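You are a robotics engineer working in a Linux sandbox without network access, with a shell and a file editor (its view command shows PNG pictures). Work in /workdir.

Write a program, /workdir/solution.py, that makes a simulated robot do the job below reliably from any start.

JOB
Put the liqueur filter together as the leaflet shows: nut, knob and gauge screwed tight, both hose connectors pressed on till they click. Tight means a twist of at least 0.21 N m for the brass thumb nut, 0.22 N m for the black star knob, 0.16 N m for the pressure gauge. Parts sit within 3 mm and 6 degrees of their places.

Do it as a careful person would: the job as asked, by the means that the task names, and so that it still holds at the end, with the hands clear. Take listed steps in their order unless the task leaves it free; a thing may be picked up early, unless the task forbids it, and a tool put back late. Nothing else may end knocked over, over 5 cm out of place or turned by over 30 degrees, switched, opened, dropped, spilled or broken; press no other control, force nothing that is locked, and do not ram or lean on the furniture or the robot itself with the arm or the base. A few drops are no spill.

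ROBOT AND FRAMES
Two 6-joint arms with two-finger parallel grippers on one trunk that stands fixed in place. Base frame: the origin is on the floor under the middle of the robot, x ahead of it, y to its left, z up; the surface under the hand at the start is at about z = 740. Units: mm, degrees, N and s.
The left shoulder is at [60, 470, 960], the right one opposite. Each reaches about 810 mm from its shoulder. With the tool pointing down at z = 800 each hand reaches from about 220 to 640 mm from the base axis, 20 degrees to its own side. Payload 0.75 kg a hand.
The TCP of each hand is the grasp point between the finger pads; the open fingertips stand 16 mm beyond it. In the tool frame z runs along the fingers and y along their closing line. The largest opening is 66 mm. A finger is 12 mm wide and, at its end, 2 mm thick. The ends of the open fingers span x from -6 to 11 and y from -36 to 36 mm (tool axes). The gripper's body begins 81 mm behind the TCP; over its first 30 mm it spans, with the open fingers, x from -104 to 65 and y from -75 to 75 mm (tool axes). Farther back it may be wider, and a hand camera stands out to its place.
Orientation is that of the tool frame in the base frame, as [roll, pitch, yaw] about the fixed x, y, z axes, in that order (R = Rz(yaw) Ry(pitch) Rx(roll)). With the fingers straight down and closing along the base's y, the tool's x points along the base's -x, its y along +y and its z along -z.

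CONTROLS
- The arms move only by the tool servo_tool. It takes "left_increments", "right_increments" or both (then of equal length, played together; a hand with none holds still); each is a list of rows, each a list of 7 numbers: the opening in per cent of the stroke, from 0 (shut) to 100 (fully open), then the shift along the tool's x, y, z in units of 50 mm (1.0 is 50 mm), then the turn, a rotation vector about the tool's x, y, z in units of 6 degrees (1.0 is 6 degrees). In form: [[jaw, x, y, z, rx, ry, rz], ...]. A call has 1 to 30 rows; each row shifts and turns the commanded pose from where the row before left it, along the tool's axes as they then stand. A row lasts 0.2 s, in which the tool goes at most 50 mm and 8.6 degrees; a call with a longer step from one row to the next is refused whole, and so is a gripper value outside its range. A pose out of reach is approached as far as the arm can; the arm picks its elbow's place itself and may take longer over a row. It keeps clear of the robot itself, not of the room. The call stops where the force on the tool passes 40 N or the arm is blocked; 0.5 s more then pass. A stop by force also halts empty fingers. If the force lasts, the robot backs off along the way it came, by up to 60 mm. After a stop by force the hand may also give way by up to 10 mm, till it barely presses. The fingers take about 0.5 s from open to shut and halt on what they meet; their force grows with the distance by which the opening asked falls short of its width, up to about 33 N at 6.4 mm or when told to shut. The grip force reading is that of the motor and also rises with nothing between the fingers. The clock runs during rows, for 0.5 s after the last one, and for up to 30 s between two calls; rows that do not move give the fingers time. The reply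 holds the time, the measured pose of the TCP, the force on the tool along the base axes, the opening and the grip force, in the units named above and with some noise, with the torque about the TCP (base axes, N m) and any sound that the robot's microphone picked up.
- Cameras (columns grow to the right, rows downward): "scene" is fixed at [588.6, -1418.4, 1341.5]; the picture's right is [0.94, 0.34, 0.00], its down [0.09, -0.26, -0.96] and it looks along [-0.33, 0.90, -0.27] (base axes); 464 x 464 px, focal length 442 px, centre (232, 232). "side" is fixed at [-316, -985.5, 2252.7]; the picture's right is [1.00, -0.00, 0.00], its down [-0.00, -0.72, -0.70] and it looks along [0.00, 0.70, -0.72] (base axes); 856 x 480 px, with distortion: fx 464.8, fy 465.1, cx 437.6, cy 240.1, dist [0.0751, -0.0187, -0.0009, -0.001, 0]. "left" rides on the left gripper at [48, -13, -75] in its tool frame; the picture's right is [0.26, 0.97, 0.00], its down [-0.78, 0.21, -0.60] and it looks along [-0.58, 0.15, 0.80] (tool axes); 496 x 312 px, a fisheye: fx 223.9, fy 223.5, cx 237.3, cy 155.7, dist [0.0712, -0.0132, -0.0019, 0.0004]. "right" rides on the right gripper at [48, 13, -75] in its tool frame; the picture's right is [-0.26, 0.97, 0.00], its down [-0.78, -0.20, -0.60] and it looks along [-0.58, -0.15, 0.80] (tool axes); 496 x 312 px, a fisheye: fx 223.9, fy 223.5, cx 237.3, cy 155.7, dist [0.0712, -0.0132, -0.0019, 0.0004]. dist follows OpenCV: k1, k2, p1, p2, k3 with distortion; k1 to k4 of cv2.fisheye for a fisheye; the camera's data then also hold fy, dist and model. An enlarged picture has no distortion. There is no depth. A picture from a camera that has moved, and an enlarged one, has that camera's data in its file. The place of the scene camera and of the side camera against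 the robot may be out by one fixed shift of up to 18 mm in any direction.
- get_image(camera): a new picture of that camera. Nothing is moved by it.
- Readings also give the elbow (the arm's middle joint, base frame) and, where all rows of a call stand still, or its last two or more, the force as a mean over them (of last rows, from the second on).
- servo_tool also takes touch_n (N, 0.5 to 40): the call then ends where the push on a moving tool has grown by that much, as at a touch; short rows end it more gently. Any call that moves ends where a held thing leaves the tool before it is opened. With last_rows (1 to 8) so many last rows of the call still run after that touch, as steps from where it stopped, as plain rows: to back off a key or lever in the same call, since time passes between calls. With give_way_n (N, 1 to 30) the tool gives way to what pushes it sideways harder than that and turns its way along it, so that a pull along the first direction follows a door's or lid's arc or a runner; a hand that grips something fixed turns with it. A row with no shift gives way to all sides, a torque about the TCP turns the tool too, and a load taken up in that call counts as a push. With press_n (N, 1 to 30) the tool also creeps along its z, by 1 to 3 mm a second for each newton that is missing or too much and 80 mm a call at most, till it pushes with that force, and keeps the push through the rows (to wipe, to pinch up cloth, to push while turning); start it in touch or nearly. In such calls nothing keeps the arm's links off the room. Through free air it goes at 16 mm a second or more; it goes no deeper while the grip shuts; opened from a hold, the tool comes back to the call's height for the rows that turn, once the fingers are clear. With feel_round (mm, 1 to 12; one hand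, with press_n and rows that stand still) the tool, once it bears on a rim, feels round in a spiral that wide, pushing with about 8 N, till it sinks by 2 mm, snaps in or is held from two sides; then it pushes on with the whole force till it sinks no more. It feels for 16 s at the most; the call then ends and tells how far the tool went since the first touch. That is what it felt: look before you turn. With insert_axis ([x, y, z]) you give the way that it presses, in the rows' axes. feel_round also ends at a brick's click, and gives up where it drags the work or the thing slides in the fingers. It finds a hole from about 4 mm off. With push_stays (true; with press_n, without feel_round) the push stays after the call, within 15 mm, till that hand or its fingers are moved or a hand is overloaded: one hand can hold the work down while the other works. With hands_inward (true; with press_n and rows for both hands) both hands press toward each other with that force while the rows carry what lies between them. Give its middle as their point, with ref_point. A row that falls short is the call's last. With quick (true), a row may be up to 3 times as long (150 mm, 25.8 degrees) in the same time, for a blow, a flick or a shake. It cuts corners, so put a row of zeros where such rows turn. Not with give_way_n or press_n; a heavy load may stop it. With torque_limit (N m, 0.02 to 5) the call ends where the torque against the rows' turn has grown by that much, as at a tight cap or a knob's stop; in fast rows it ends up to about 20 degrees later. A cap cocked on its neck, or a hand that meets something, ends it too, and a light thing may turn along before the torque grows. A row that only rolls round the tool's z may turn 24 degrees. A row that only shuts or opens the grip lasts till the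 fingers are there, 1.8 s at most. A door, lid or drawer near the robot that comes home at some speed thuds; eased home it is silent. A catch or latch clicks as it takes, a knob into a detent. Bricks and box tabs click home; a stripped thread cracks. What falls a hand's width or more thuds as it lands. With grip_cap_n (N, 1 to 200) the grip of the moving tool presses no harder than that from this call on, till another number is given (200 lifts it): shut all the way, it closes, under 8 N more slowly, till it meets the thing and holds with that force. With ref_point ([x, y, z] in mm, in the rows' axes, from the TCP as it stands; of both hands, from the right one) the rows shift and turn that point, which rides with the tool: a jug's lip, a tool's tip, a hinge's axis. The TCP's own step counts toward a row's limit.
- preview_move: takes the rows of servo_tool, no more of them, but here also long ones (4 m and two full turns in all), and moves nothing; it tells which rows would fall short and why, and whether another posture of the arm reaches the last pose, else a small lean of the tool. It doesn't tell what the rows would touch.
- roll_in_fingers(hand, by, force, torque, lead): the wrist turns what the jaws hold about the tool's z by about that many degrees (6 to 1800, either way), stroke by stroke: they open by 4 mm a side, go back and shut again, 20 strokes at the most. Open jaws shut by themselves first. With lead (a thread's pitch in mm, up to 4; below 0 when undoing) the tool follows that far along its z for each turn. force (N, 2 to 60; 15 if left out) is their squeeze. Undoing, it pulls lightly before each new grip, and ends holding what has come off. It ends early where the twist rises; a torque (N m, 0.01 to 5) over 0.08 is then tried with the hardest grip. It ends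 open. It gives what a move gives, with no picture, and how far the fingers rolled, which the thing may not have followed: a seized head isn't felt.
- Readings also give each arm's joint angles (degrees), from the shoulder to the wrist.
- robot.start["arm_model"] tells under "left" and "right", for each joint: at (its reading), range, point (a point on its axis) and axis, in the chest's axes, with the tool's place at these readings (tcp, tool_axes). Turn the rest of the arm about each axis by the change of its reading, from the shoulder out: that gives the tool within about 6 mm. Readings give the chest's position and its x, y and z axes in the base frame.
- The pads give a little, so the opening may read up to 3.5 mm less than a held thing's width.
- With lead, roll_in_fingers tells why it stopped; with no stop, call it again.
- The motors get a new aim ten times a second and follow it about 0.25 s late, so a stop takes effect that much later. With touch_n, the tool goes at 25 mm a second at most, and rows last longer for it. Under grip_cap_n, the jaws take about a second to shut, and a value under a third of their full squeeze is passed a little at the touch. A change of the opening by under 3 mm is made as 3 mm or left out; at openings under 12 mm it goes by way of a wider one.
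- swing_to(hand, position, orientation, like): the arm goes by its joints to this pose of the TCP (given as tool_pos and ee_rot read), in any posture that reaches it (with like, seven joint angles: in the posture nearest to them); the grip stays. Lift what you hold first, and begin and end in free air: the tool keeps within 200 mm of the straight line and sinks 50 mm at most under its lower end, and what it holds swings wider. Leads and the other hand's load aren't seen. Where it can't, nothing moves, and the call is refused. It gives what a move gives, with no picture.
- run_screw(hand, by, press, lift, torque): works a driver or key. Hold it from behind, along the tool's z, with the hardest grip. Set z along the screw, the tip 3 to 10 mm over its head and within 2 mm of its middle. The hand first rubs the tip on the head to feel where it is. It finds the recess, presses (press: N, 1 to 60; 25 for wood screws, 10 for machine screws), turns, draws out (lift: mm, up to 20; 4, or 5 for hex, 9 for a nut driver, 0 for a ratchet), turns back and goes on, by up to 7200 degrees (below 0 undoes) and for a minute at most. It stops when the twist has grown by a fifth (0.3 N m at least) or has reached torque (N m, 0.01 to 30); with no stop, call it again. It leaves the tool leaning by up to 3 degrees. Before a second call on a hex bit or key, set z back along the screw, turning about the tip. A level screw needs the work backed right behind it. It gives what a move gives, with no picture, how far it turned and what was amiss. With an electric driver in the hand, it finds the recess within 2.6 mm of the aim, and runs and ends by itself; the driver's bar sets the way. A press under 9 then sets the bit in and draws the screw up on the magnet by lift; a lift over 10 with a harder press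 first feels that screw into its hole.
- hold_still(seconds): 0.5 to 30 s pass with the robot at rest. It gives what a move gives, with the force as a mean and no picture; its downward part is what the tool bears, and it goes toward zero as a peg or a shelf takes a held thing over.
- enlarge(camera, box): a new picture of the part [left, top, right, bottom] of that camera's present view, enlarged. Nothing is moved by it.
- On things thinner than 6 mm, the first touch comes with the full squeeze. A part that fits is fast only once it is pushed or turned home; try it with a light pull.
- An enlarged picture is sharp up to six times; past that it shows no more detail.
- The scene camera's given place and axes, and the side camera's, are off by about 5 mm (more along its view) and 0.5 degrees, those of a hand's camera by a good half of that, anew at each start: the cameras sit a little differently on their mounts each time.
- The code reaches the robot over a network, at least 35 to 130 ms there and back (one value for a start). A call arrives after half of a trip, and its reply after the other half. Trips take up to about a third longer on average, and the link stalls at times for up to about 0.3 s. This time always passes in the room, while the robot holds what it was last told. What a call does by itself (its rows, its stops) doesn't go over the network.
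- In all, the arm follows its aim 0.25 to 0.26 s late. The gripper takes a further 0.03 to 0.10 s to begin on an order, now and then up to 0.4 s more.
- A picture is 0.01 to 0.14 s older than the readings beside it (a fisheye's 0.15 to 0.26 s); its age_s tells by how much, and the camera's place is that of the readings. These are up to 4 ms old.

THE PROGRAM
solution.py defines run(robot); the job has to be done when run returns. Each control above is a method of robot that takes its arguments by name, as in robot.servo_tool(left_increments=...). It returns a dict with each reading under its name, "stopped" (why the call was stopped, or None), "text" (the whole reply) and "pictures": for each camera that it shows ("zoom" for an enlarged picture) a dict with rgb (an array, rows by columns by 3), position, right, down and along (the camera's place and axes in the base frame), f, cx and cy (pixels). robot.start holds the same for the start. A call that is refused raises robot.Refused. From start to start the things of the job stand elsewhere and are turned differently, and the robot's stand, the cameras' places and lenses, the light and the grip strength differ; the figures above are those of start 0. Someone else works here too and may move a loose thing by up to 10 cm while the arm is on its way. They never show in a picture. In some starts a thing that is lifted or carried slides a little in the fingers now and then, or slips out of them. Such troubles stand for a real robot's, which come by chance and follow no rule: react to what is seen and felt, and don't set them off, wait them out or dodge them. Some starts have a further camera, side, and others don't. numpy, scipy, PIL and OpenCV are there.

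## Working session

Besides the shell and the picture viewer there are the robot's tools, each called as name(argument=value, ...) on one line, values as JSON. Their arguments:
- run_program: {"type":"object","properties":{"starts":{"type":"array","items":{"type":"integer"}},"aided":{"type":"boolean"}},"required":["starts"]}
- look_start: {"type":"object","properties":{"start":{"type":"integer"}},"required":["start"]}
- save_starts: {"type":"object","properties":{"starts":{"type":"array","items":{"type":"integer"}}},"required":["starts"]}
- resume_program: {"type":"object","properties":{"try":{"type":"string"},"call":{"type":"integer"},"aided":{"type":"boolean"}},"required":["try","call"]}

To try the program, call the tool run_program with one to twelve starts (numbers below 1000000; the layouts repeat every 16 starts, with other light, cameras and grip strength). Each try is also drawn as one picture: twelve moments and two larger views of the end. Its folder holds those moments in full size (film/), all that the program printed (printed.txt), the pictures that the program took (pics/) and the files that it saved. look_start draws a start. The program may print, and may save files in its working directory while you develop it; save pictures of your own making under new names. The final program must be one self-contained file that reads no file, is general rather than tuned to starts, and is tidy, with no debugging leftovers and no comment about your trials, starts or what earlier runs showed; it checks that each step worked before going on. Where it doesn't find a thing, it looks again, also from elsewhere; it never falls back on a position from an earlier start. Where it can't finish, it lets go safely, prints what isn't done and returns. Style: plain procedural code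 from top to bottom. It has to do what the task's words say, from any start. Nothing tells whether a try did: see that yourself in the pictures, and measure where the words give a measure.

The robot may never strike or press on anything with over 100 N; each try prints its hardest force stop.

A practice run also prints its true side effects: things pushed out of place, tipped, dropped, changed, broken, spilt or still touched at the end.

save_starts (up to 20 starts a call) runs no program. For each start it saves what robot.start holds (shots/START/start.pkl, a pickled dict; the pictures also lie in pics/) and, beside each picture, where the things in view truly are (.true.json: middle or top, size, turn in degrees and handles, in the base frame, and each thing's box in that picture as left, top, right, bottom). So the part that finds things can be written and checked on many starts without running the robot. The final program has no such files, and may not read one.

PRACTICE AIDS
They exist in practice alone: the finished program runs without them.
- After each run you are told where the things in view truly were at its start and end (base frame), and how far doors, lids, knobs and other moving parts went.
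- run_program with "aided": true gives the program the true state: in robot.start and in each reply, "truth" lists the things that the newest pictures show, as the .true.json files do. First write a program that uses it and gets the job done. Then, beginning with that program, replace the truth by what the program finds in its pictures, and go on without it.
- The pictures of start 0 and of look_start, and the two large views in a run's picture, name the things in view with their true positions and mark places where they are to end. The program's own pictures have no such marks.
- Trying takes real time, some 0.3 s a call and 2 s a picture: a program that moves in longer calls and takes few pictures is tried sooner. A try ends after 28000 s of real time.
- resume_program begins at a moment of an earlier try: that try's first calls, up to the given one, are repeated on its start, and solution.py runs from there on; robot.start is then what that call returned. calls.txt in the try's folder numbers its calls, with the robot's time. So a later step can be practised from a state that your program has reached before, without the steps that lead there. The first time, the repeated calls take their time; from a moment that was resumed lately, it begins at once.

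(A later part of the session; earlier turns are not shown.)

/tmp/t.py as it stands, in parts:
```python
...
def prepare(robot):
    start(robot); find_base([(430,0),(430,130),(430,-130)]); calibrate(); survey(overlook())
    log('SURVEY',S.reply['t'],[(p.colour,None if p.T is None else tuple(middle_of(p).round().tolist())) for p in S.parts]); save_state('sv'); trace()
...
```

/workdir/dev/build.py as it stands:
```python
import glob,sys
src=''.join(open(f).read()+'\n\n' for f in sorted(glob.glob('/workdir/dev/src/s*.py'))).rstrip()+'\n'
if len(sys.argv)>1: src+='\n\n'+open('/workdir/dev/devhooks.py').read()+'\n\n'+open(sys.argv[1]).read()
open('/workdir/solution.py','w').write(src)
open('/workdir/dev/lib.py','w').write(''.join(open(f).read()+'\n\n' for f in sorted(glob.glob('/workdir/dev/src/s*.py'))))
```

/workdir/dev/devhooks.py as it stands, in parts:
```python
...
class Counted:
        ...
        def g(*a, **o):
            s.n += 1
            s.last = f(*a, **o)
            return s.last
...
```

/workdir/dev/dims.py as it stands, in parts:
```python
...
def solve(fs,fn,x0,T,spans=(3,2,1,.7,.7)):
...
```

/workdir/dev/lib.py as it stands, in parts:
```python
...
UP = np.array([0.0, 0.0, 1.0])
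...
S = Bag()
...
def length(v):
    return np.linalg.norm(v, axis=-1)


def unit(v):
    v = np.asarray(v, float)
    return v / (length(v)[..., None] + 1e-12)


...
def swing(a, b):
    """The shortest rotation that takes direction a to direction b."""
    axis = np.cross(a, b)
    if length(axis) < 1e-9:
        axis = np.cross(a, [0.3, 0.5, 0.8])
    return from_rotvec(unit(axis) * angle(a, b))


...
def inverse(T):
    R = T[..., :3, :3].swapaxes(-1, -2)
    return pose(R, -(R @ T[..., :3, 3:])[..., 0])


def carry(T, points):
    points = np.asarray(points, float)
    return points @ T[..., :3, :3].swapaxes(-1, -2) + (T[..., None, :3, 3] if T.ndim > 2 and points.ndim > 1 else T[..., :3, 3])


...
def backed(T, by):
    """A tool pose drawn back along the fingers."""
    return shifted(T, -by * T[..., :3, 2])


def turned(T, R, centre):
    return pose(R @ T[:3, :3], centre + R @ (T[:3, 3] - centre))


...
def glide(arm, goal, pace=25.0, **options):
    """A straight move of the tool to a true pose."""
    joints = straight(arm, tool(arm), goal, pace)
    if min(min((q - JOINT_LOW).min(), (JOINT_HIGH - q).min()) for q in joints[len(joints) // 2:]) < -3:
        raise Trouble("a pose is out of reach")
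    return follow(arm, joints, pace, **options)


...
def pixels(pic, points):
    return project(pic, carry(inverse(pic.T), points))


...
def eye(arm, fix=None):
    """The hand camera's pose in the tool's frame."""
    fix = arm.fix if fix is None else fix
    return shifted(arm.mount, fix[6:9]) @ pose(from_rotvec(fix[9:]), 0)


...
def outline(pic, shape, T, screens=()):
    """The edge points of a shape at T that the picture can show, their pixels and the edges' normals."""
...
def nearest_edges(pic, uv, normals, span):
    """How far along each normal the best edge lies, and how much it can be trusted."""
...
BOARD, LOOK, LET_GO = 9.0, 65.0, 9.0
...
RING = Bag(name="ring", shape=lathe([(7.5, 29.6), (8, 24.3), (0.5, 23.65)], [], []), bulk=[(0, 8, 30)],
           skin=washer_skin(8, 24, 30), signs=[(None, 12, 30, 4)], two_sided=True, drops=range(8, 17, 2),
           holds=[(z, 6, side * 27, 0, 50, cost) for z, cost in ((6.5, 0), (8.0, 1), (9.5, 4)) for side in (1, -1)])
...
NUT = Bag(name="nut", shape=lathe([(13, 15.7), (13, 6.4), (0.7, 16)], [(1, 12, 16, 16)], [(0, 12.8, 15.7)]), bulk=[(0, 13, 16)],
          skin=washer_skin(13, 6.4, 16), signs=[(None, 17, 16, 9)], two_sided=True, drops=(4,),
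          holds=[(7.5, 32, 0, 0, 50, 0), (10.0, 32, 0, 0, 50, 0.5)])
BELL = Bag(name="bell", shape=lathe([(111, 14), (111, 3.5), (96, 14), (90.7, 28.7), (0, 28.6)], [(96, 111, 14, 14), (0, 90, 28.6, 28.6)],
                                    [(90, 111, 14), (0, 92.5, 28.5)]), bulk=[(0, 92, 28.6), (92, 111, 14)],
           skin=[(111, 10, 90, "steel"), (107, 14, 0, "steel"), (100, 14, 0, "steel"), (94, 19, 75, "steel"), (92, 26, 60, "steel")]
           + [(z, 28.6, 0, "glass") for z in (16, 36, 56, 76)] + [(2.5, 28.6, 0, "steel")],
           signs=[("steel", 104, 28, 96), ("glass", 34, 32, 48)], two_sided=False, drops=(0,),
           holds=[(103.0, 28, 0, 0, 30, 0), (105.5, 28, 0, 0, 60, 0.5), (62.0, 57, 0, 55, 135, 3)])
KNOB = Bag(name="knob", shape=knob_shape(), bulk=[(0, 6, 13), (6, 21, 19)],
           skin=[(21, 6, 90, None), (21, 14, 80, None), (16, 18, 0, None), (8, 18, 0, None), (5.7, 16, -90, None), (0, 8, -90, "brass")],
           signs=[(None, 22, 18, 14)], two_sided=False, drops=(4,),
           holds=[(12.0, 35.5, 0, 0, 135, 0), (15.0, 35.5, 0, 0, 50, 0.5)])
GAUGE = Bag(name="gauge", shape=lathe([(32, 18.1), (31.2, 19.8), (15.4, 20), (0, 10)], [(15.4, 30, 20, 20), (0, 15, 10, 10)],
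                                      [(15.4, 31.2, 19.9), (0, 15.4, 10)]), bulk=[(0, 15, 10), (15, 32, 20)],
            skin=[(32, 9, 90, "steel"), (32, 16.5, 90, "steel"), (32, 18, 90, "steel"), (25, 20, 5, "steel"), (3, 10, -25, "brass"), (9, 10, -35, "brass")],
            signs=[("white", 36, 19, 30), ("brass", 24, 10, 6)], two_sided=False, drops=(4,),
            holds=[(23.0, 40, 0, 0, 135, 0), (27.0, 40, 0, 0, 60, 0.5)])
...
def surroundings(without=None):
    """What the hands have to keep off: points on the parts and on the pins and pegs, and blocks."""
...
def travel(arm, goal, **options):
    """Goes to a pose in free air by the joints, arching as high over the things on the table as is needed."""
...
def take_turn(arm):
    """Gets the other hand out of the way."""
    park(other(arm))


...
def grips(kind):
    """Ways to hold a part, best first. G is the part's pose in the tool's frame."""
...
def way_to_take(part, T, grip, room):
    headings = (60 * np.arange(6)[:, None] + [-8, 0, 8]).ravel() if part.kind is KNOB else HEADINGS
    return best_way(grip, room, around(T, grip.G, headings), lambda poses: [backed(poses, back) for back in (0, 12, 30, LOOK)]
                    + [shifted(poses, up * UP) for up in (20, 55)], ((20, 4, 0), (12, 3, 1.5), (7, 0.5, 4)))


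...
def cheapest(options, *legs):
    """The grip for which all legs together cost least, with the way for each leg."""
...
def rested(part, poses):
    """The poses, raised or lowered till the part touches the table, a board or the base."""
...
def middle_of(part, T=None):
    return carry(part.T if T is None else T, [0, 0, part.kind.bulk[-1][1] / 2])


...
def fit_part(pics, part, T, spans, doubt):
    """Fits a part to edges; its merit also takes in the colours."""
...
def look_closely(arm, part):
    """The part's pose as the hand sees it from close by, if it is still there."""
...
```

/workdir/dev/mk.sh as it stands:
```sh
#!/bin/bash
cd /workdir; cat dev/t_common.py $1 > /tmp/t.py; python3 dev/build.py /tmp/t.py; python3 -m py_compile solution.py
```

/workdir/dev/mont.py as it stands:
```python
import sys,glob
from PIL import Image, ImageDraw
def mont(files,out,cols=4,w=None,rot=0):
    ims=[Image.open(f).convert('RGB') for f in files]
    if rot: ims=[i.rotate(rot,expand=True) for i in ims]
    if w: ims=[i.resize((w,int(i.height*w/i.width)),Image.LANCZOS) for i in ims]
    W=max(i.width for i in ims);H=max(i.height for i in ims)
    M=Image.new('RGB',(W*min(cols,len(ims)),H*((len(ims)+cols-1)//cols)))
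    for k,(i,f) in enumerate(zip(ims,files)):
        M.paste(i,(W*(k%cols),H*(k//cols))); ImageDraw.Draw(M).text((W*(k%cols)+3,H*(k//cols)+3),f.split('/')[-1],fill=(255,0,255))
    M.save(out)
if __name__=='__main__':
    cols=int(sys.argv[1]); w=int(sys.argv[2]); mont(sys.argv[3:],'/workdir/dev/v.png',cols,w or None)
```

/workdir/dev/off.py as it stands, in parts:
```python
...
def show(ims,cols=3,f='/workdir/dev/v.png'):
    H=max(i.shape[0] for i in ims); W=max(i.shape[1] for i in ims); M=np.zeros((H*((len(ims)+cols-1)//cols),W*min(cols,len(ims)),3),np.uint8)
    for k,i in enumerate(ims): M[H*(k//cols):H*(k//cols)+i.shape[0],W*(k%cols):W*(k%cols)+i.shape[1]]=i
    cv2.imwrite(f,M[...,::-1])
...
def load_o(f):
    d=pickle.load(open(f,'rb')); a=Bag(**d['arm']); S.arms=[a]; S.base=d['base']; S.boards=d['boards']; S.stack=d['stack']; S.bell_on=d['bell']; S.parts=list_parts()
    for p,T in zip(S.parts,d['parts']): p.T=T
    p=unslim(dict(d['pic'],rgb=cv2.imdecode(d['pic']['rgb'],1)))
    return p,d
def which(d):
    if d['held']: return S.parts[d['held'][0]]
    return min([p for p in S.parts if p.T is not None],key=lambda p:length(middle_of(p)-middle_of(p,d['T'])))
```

View /workdir/dev/v.png

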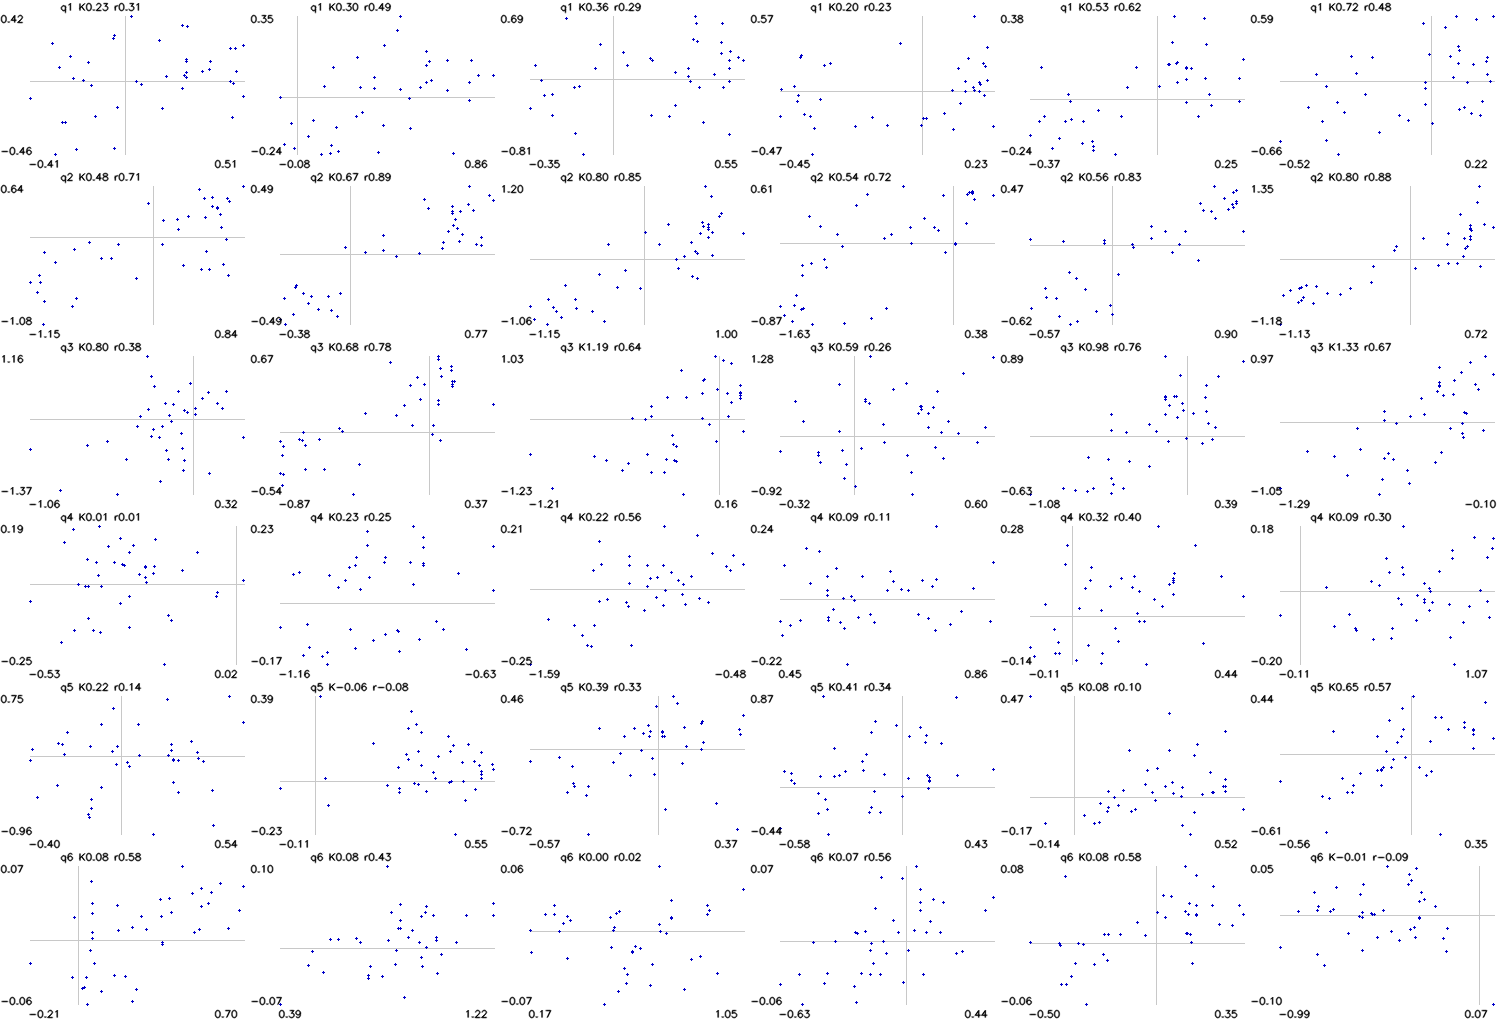

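```bash
cd /workdir/runs/023_start32; ls *.jpg; python3 ../../dev/mont.py 4 380 $(ls *hand.jpg | head -12) o0189_look.jpg o0201_look.jpg
```

```text
o0092_look.jpg
o0094_look.jpg
o0101_hand.jpg
o0104_base.jpg
o0106_hand.jpg
o0123_hand.jpg
o0130_look.jpg
o0132_look.jpg
o0144_hand.jpg
o0149_look.jpg
o0151_look.jpg
o0159_hand.jpg
o0163_base.jpg
o0165_hand.jpg
o0181_hand.jpg
o0189_look.jpg
o0199_look.jpg
o0201_look.jpg
o0207_hand.jpg
o0212_base.jpg
o0214_hand.jpg
```

View /workdir/dev/v.png

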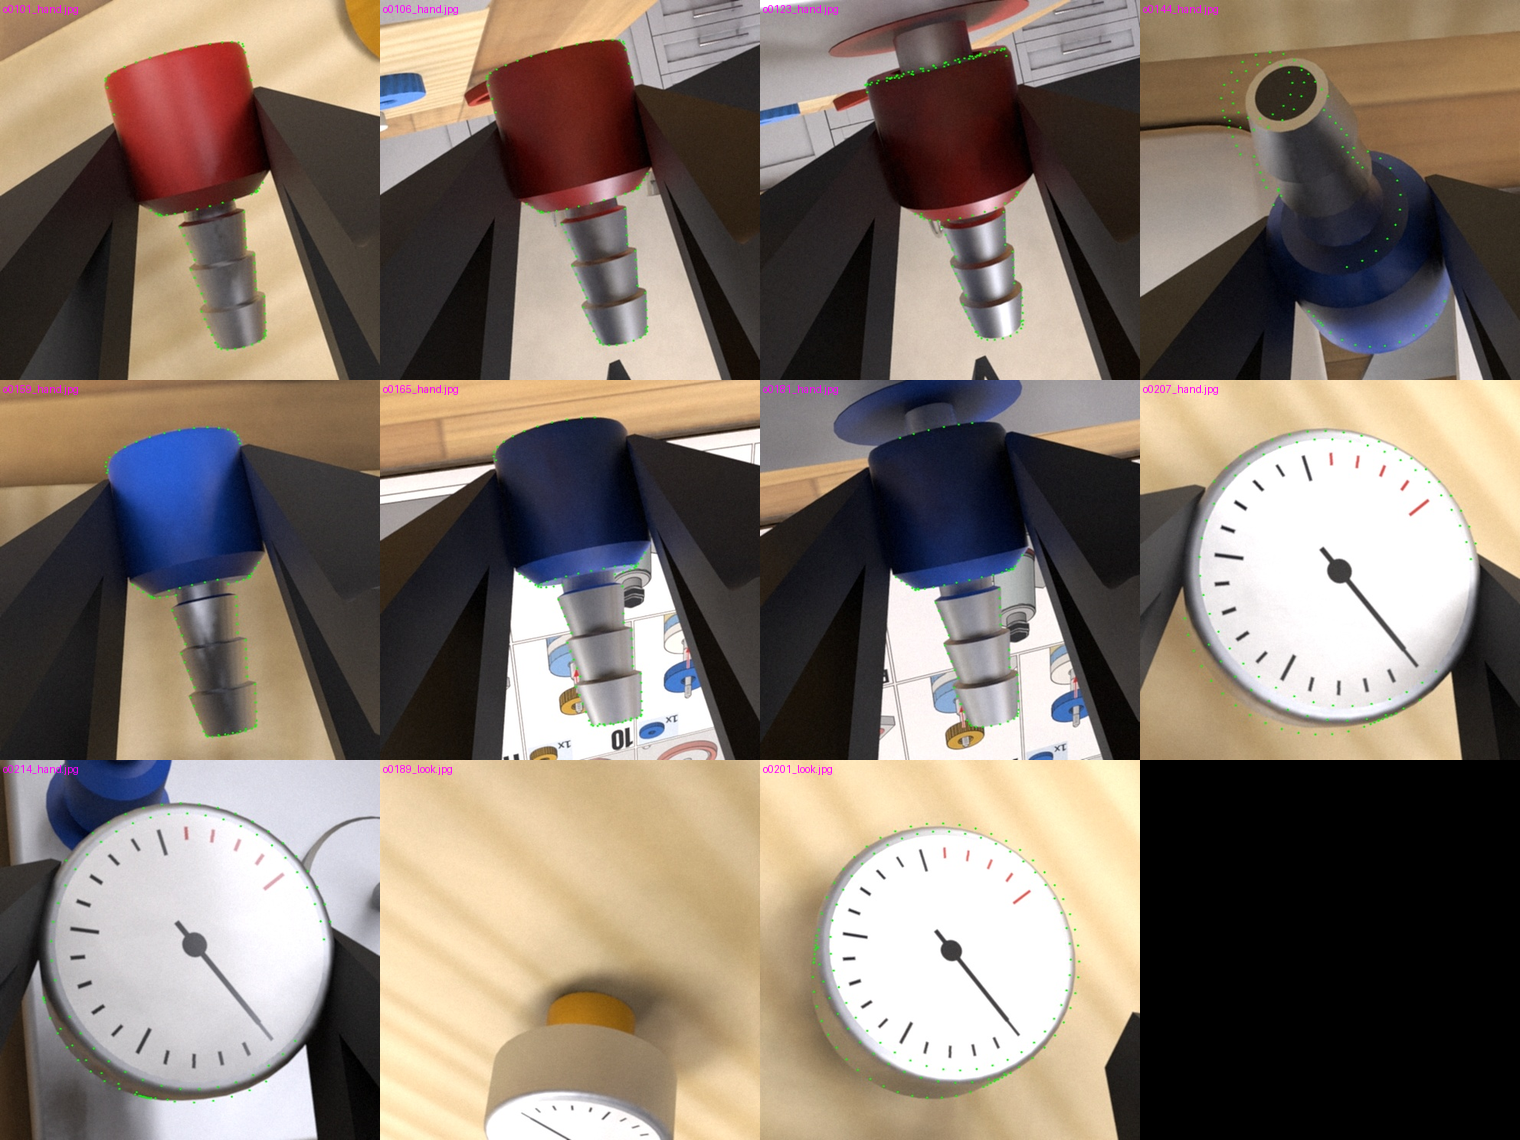

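```bash
cd /workdir; cat > dev/t_i.py <<'E'
def run(robot):
    prepare(robot)
    for k in (0,1,2,6,8,9,10,11,12,13):
        part=S.parts[k]
        if part.T is None: continue
        room=surroundings(part); done=[]
        for want in (-30,0,30,55):
            opts=[g for g in grips(part.kind) if abs(g.lean-want)<=5 and g.cost<.6 and g.width<50 or (part.kind is RING and g.lean==want)]
            b=cheapest(opts,lambda g:way_to_take(part,part.T,g,room))
            if not b: continue
            arm=b.grip.arm; take_turn(arm); arm.jaw=66; travel(arm,backed(b.ways[0].T,LOOK),rest=2); glide(arm,backed(b.ways[0].T,35),rest=3)
            T=look_closely(arm,part); glide(arm,backed(b.ways[0].T,LOOK),rest=0)
E
dev/mk.sh dev/t_i.py
```

```text
(no output)
```

run_program(starts=[34,39], aided=true)

```text
start 34: the program ran to its end; ended at 339 s after 221 calls; force stops 0; side effects: none; picture: runs/024_start34/film.png
truly, at the start (base frame, mm): filter base middle [404.0, 88.0, 819.0], turned -77.0 degrees; red seal ring middle [396.0, 365.0, 753.0], turned -90.0 degrees; brown filter pad middle [485.0, 241.0, 753.0], turned 53.0 degrees; blue spacer disc middle [562.0, 266.0, 754.0], turned -90.0 degrees; yellow filter pad middle [569.0, 362.0, 754.0], turned -45.0 degrees; blue spacer disc middle [478.0, 365.0, 754.0], turned -90.0 degrees; white filter pad middle [419.0, 512.0, 745.0], turned 92.0 degrees; blue spacer disc middle [346.0, 240.0, 751.0], turned -121.0 degrees; clear filter bell middle [560.0, -94.0, 804.0], turned -91.0 degrees; brass thumb nut middle [343.0, -61.0, 752.0], turned -144.0 degrees; black star knob middle [487.0, -199.0, 759.0], turned 31.0 degrees; pressure gauge middle [431.0, -117.0, 765.0], turned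 -18.0 degrees; red hose connector middle [470.0, -64.0, 760.0], turned -80.0 degrees; blue hose connector middle [380.0, -121.0, 760.0], turned 175.0 degrees; fittings board middle [478.0, -133.0, 749.0], turned -91.0 degrees; disc board middle [478.0, 365.0, 744.0], turned -90.0 degrees
truly, at the end (base frame, mm): filter base middle [404.0, 88.0, 819.0], turned -77.0 degrees; red seal ring middle [396.0, 365.0, 753.0], turned -90.0 degrees; brown filter pad middle [485.0, 241.0, 753.0], turned 53.0 degrees; blue spacer disc middle [562.0, 266.0, 754.0], turned -90.0 degrees; yellow filter pad middle [569.0, 362.0, 754.0], turned -45.0 degrees; blue spacer disc middle [478.0, 365.0, 754.0], turned -90.0 degrees; white filter pad middle [464.0, 596.0, 745.0], turned 92.0 degrees; blue spacer disc middle [346.0, 240.0, 751.0], turned -121.0 degrees; clear filter bell middle [560.0, -94.0, 804.0], turned -91.0 degrees; brass thumb nut middle [343.0, -61.0, 752.0], turned -144.0 degrees; black star knob middle [487.0, -199.0, 759.0], turned 31.0 degrees; pressure gauge middle [431.0, -117.0, 765.0], turned -18.0 degrees; red hose connector middle [470.0, -64.0, 760.0], turned -80.0 degrees; blue hose connector middle [380.0, -121.0, 760.0], turned 175.0 degrees; fittings board middle [478.0, -133.0, 749.0], turned -91.0 degrees; disc board middle [478.0, 365.0, 744.0], turned -90.0 degrees

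start 39: the program ran to its end; ended at 346 s after 225 calls; force stops 0; side effects: none; picture: runs/024_start39/film.png
truly, at the start (base frame, mm): filter base middle [374.0, 16.0, 819.0], turned 63.0 degrees; red seal ring middle [368.0, 318.0, 753.0], turned 92.0 degrees; blue spacer disc middle [450.0, 445.0, 745.0], turned 85.0 degrees; brown filter pad middle [492.0, 241.0, 754.0], turned -63.0 degrees; blue spacer disc middle [575.0, 137.0, 752.0], turned -38.0 degrees; yellow filter pad middle [562.0, 291.0, 754.0], turned -75.0 degrees; blue spacer disc middle [343.0, 415.0, 745.0], turned -116.0 degrees; white filter pad middle [566.0, 374.0, 754.0], turned -107.0 degrees; blue spacer disc middle [401.0, 226.0, 754.0], turned -73.0 degrees; clear filter bell middle [575.0, -187.0, 804.0], turned -84.0 degrees; brass thumb nut middle [348.0, -299.0, 753.0], turned 105.0 degrees; black star knob middle [451.0, -354.0, 750.0], turned 154.0 degrees; pressure gauge middle [490.0, -259.0, 765.0], turned 110.0 degrees; red hose connector middle [386.0, -159.0, 760.0], turned -66.0 degrees; blue hose connector middle [432.0, -134.0, 753.0], turned -178.0 degrees; disc board middle [478.0, 265.0, 744.0], turned -90.0 degrees
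truly, at the end (base frame, mm): filter base middle [374.0, 16.0, 819.0], turned 63.0 degrees; red seal ring middle [368.0, 318.0, 753.0], turned 92.0 degrees; blue spacer disc middle [450.0, 445.0, 745.0], turned 85.0 degrees; brown filter pad middle [492.0, 241.0, 754.0], turned -63.0 degrees; blue spacer disc middle [575.0, 137.0, 752.0], turned -38.0 degrees; yellow filter pad middle [562.0, 291.0, 754.0], turned -75.0 degrees; blue spacer disc middle [343.0, 415.0, 745.0], turned -116.0 degrees; white filter pad middle [566.0, 374.0, 754.0], turned -107.0 degrees; blue spacer disc middle [401.0, 226.0, 754.0], turned -73.0 degrees; clear filter bell middle [575.0, -187.0, 804.0], turned -84.0 degrees; brass thumb nut middle [348.0, -299.0, 753.0], turned 105.0 degrees; black star knob middle [451.0, -354.0, 750.0], turned 154.0 degrees; pressure gauge middle [490.0, -259.0, 765.0], turned 110.0 degrees; red hose connector middle [386.0, -159.0, 760.0], turned -66.0 degrees; blue hose connector middle [432.0, -134.0, 753.0], turned -178.0 degrees; fittings board middle [478.0, -225.0, 749.0], turned -90.0 degrees
```

```bash
cd /workdir; grep -hE "^(LOOK|SURVEY)" runs/024_start3[49]/log.txt | cut -c1-110 | awk '{$1="";print}' | sed 's/true on base.*//' | paste - - | column -t -s$'\t' | cut -c1-220; python3 dev/build.py; cat > dev/d2.py <<'E'
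from off import *
import glob,collections
# per-rim (dr,dz) by joint least squares over views of level parts
V=collections.defaultdict(list)
for f in sorted(sum([glob.glob(g) for g in sys.argv[1:]],[])):
    p,d=load_o(f)
    if d['T'] is None or abs(d['T'][2,2])<.9995: continue
    part=which(d); T=rested(part,turned(d['T'],swing(d['T'][:3,2],UP),middle_of(part,d['T']))[None])[0]
    T=fit_part([p],part,T,(2,1.5,1),(.3,.3,8,3,3,.5)).T
    pts,uv,n=outline(p,part.kind.shape,T); px=p.f/length(T[:3,3]-p.T[:3,3]); off,tr=nearest_edges(p,uv,n,1.3*px)
    L=carry(inverse(T),pts); rad=unit(L*[1,1,0])
    g=lambda v:((pixels(p,carry(T,L+.1*v))-uv)*n).sum(1)/.1/px
    V[part.kind.name].append((L,off/px,tr,g(rad),g(UP),g(np.eye(3)[0]),g(np.eye(3)[1]),T[2,3]-rested(part,T[None])[0][2,3]))
for name,views in V.items():
    L=np.vstack([v[0] for v in views]); sh=[p.kind for p in S.parts if p.kind.name==name][0].shape
    key=lambda L:[(round(z,1),round(r,1) if name!='knob' else 0) for z,r in zip(L[:,2],length(L[:,:2]))]
    rims=sorted(set(key(sh.points))); nv=len(views); N=2*len(rims)+1+3*nv; A=[];b=[];w=[]
    for k,(L,off,tr,gr,gz,gx,gy,dz) in enumerate(views):
        for i,kk in enumerate(key(L)):
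            a=np.zeros(N)
            if kk in rims: j=rims.index(kk); a[2*j],a[2*j+1]=gr[i],gz[i]
            else: a[2*len(rims)]=gr[i]
            a[N-3*nv+3*k:N-3*nv+3*k+3]=gx[i],gy[i],gz[i]; A.append(a); b.append(off[i]+gz[i]*dz); w.append(tr[i])
    A,b,w=map(np.array,(A,b,w)); P=np.diag(1/np.r_[[1.]*(2*len(rims)+1),[3,3,.4]*nv]**2); x=np.zeros(N)
    for it in range(8):
        W=w/(1+((b-A@x)/.2)**2)/.6**2; x=np.linalg.solve(A.T@(A*W[:,None])+P,A.T@(W*b))
    print(name,nv,'wall dr %.2f'%x[2*len(rims)],'res %.2f'%np.median(abs(b-A@x)[w>.5]))
    for j,r in enumerate(rims): m=A[:,2*j]!=0; print('   z,r',*r,'-> dz %.2f dr %.2f'%(x[2*j+1],x[2*j]),'n',m.sum(),'trust %.2f'%w[m].mean() if m.any() else '','good %.2f'%(w[m]*(abs(b-A@x)[m]<.25)).mean() if m.any() else '')
E
cd dev; python3 d2.py '../runs/024*/o*look.p' '../runs/018*/o*look.p'
```

```text
ring 11 wall dr -0.09 res 0.09
   z,r 0.5 23.6 -> dz 0.27 dr -0.19 n 276 trust 0.76 good 0.54
   z,r 7.5 29.6 -> dz 0.01 dr -0.00 n 685 trust 1.00 good 0.84
   z,r 8.0 24.3 -> dz 0.01 dr -0.02 n 586 trust 0.95 good 0.73
disc 22 wall dr -0.36 res 0.14
   z,r 0.3 21.9 -> dz -0.01 dr -0.25 n 434 trust 0.93 good 0.70
   z,r 9.8 21.9 -> dz -0.12 dr -0.25 n 1166 trust 0.99 good 0.72
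   z,r 10.0 6.4 -> dz -0.02 dr -0.02 n 484 trust 0.91 good 0.52
bell 5 wall dr -0.23 res 0.09
   z,r 0.0 28.6 -> dz 0.35 dr -0.12 n 51 trust 0.99 good 0.92
   z,r 90.7 28.7 -> dz 0.14 dr -0.15 n 221 trust 0.91 good 0.79
   z,r 96.0 14.0 -> dz -0.77 dr 0.01 n 73 trust 0.51 good 0.31
   z,r 111.0 3.5 -> dz -0.41 dr 0.21 n 85 trust 0.64 good 0.32
   z,r 111.0 14.0 -> dz -0.98 dr -0.15 n 190 trust 0.53 good 0.34
knob 8 wall dr 0.00 res 0.05
   z,r 5.7 0 -> dz -0.20 dr -0.24 n 240 trust 0.81 good 0.53
   z,r 18.0 0 -> dz -0.87 dr -0.36 n 442 trust 0.94 good 0.87
   z,r 21.0 0 -> dz -0.90 dr -0.34 n 480 trust 0.85 good 0.68
gauge 7 wall dr -0.09 res 0.08
   z,r 0.0 10.0 -> dz -0.51 dr -0.05 n 48 trust 0.72 good 0.56
   z,r 15.4 20.0 -> dz -0.44 dr -0.07 n 142 trust 0.75 good 0.69
   z,r 31.2 19.8 -> dz -0.80 dr -0.16 n 343 trust 0.90 good 0.57
   z,r 32.0 18.1 -> dz -0.81 dr -0.31 n 322 trust 0.99 good 0.75bash: column: command not found
```

```bash
cd /workdir; grep -hE "^(LOOK)" runs/024_start3[49]/log.txt | sed 's/true on base.*//;s/LOOK //' | cut -c1-110; python3 - <<'E'
import sys; sys.path.insert(0,'dev')
from off import *
import glob
ims=[]
for f in sorted(glob.glob('runs/024_start39/o*look.p')):
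    p,d=load_o(f)
    if d['T'] is None: continue
    part=which(d)
    if part.kind in (GAUGE,KNOB,NUT,BELL): ims.append(cv2.resize(cv2.imread(f[:-1]+'jpg')[...,::-1],(380,380)))
show(ims[:16],4)
E
```

```text
red seal ring m0.71 s0.89 moved[-1.1 -0.9 -0.2] err[-1.  -0.3 -0. ] tilt 0.1/0 
red seal ring m0.59 s0.75 moved[-1.9 -0.7 -0.2] err[-1.9 -0.1 -0. ] tilt 0.1/0 
red seal ring m0.62 s0.77 moved[-0.7  1.4 -0.2] err[-0.7  2.1 -0. ] tilt 0.1/0 
red seal ring m0.44 s0.59 moved[ 0.5  2.8 -0.3] err[ 0.6  3.5 -0.1] tilt 0.1/0 
blue spacer disc m0.38 s0.60 moved[-1.5 -0.6 -0.1] err[-0.8  0.5 -0. ] tilt 0.1/0 
blue spacer disc m0.39 s0.53 moved[-1.9 -1.3 -0.1] err[-1.3 -0.2 -0. ] tilt 0.1/0 
blue spacer disc m0.39 s0.54 moved[-1.7 -2.1 -0.1] err[-1.1 -1.  -0.1] tilt 0.3/0 
blue spacer disc m0.34 s0.60 moved[ 2.3 -4.4 -0.1] err[ 3.  -3.3 -0.1] tilt 0.4/0 
brown filter pad m0.46 s0.71 moved[-0.2 -1.3 -0.8] err[-0.1 -0.5 -0.4] tilt 23.1/22 
brown filter pad m0.39 s0.60 moved[-0.4 -0.  -0.8] err[-0.3  0.7 -0.4] tilt 23.5/22 
brown filter pad m0.47 s0.66 moved[ 0.7  0.8 -0.4] err[ 0.8  1.6 -0. ] tilt 23.0/22 
brown filter pad m0.40 s0.61 moved[ 1.3  1.9 -0.5] err[ 1.4  2.7 -0.1] tilt 22.6/22 
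white filter pad m0.00 s0.00 GONE
white filter pad m0.00 s0.00 GONE
white filter pad m0.00 s0.00 GONE
white filter pad m0.00 s0.16 GONE
brass thumb nut m0.50 s0.82 moved[-0.4 -0.7 -0.2] err[-1.  -0.6 -0.8] tilt 15.9/22 
brass thumb nut m0.60 s0.85 moved[ 0.5 -0.6 -0.4] err[-0.  -0.5 -1. ] tilt 22.1/22 
brass thumb nut m0.51 s0.76 moved[ 0.7 -0.4 -0.3] err[ 0.2 -0.3 -0.9] tilt 22.2/22 
brass thumb nut m0.39 s0.71 moved[ 1.1 -0.3 -0.2] err[ 0.5 -0.2 -0.9] tilt 21.2/22 
clear filter bell m0.27 s0.67 moved[-1.2 -0.5 -0.3] err[ 0.2 -1.3  0.5] tilt 0.3/0 
clear filter bell m0.34 s0.54 moved[-0.8 -1.4 -0.3] err[ 0.6 -2.2  0.5] tilt 0.4/0 
black star knob m0.35 s0.57 moved[ 0.   0.2 -0.8] err[-1.4 -1.9  0.4] tilt 0.1/0 
black star knob m0.42 s0.53 moved[ 0.1  0.6 -0.7] err[-1.3 -1.6  0.5] tilt 0.0/0 
black star knob m0.38 s0.55 moved[ 0.8 -0.7 -0.8] err[-0.6 -2.8  0.4] tilt 0.3/0 
black star knob m0.26 s0.44 moved[-0.8 -4.  -0.8] err[-2.2 -6.1  0.5] tilt 0.4/0 
pressure gauge m0.36 s0.52 moved[-1.6  0.6  1.8] err[-2.5  0.7  1.9] tilt 10.1/0 
pressure gauge m0.44 s0.63 moved[-0.1 -0.4 -0.1] err[-1.  -0.3 -0.1] tilt 0.3/0 
pressure gauge m0.40 s0.60 moved[-0.6 -1.  -0.1] err[-1.5 -0.9 -0. ] tilt 0.3/0 
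pressure gauge m0.27 s0.62 moved[-1.5 -0.7 -0.1] err[-2.4 -0.6 -0.1] tilt 0.1/0 
blue hose connector m0.25 s0.56 moved[-0.6  3.4 -1. ] err[-2.3  0.2 -0.2] tilt 91.9/90 
blue hose connector m0.47 s0.70 moved[ 0.6  2.8 -1.5] err[-1.2 -0.4 -0.8] tilt 91.9/90 
red seal ring m0.60 s0.75 moved[ 0.5  0.7 -0. ] err[ 1.6 -2.5  0.1] tilt 0.2/0 
red seal ring m0.58 s0.78 moved[0.2 1.1 1. ] err[ 1.3 -2.2  1.1] tilt 1.1/0 
red seal ring m0.52 s0.66 moved[-0.2  1.5 -0. ] err[ 1.  -1.7  0. ] tilt 0.5/0 
red seal ring m0.48 s0.62 moved[-0.3  1.  -0. ] err[ 0.9 -2.2  0. ] tilt 0.4/0 
blue spacer disc m0.31 s0.81 moved[ 0.1  0.4 -0.3] err[ 2.7 -2.9 -0. ] tilt 0.1/0 
blue spacer disc m0.56 s0.77 moved[ 0.7  0.6 -0.3] err[ 3.3 -2.7 -0. ] tilt 0.1/0 
blue spacer disc m0.58 s0.82 moved[ 0.1  0.8 -0.3] err[ 2.6 -2.5 -0. ] tilt 0.2/0 
blue spacer disc m0.53 s0.84 moved[ 0.2  0.3 -0.3] err[ 2.7 -3.  -0. ] tilt 0.1/0 
brown filter pad m0.42 s0.80 moved[ 0.1  0.8 -0. ] err[ 0.6 -3.  -0. ] tilt 0.1/0 
brown filter pad m0.59 s0.83 moved[ 0.6  1.3 -0. ] err[ 1.1 -2.6 -0. ] tilt 0.0/0 
brown filter pad m0.62 s0.87 moved[ 0.5  1.4 -0. ] err[ 1.1 -2.5 -0. ] tilt 0.0/0 
brown filter pad m0.51 s0.76 moved[-0.1 -1.4 -0.1] err[ 0.4 -5.2 -0.1] tilt 0.2/0 
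white filter pad m0.40 s0.77 moved[ 0.8  0.1 -0.1] err[ 1.9 -3.9  0. ] tilt 0.0/0 
white filter pad m0.64 s0.86 moved[ 0.7  0.  -0.1] err[ 1.9 -3.9 -0. ] tilt 0.1/0 
white filter pad m0.32 s0.77 moved[ 0.5 -0.  -0.1] err[ 1.7 -4.  -0. ] tilt 0.1/0 
white filter pad m0.57 s0.84 moved[ 0.5 -1.2 -0.2] err[ 1.6 -5.1 -0.1] tilt 0.2/0 
brass thumb nut m0.49 s0.66 moved[-0.7 -0.4 -0.3] err[-3.4 -2.6  0.6] tilt 33.1/32 
brass thumb nut m0.59 s0.78 moved[-1.3 -0.4 -1.5] err[-4.  -2.6 -0.6] tilt 30.8/32 
brass thumb nut m0.41 s0.78 moved[ 0.3 -0.1 -0.2] err[-2.4 -2.3  0.8] tilt 33.1/32 
brass thumb nut m0.33 s0.69 moved[ 1.5  0.5 -0.1] err[-1.1 -1.8  0.9] tilt 32.4/32 
clear filter bell m0.34 s0.47 moved[ 0.7  0.  -0.3] err[-1.2 -3.2  0.5] tilt 0.1/0 
clear filter bell m0.42 s0.59 moved[-0.2 -0.2 -0.2] err[-2.  -3.4  0.5] tilt 0.1/0 
clear filter bell m0.28 s0.51 moved[ 0.9 -0.  -0.3] err[-1.  -3.2  0.5] tilt 0.4/0 
black star knob m0.36 s0.48 moved[-0.4  0.2 -0.5] err[-3.  -2.4  0.4] tilt 0.2/0 
black star knob m0.39 s0.50 moved[-0.2  0.  -0.5] err[-2.9 -2.6  0.5] tilt 0.0/0 
black star knob m0.37 s0.55 moved[-0.6  1.8 -0.5] err[-3.3 -0.8  0.4] tilt 0.5/0 
black star knob m0.23 s0.50 moved[ 1.1 -4.8 -0.5] err[-1.5 -7.4  0.4] tilt 0.4/0 
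pressure gauge m0.34 s0.50 moved[-0.3 -0.  -0.1] err[-2.8 -2.5 -0. ] tilt 0.1/0 
pressure gauge m0.36 s0.56 moved[-0.8  0.8 -0.1] err[-3.2 -1.7 -0. ] tilt 0.1/0 
pressure gauge m0.31 s0.49 moved[-1.5 -0.3 -0.2] err[-3.9 -2.8 -0.1] tilt 0.3/0 
pressure gauge m0.33 s0.57 moved[-1.   2.1 -0.2] err[-3.4 -0.4 -0.1] tilt 0.2/0 
red hose connector m0.47 s0.73 moved[ 0.  -0.2 -1.1] err[-1.7 -2.4 -0.8] tilt 91.8/90 
blue hose connector m0.56 s0.78 moved[-0.3 -0.1 -0.3] err[-1.4 -3.  -0.6] tilt 86.0/83 
```

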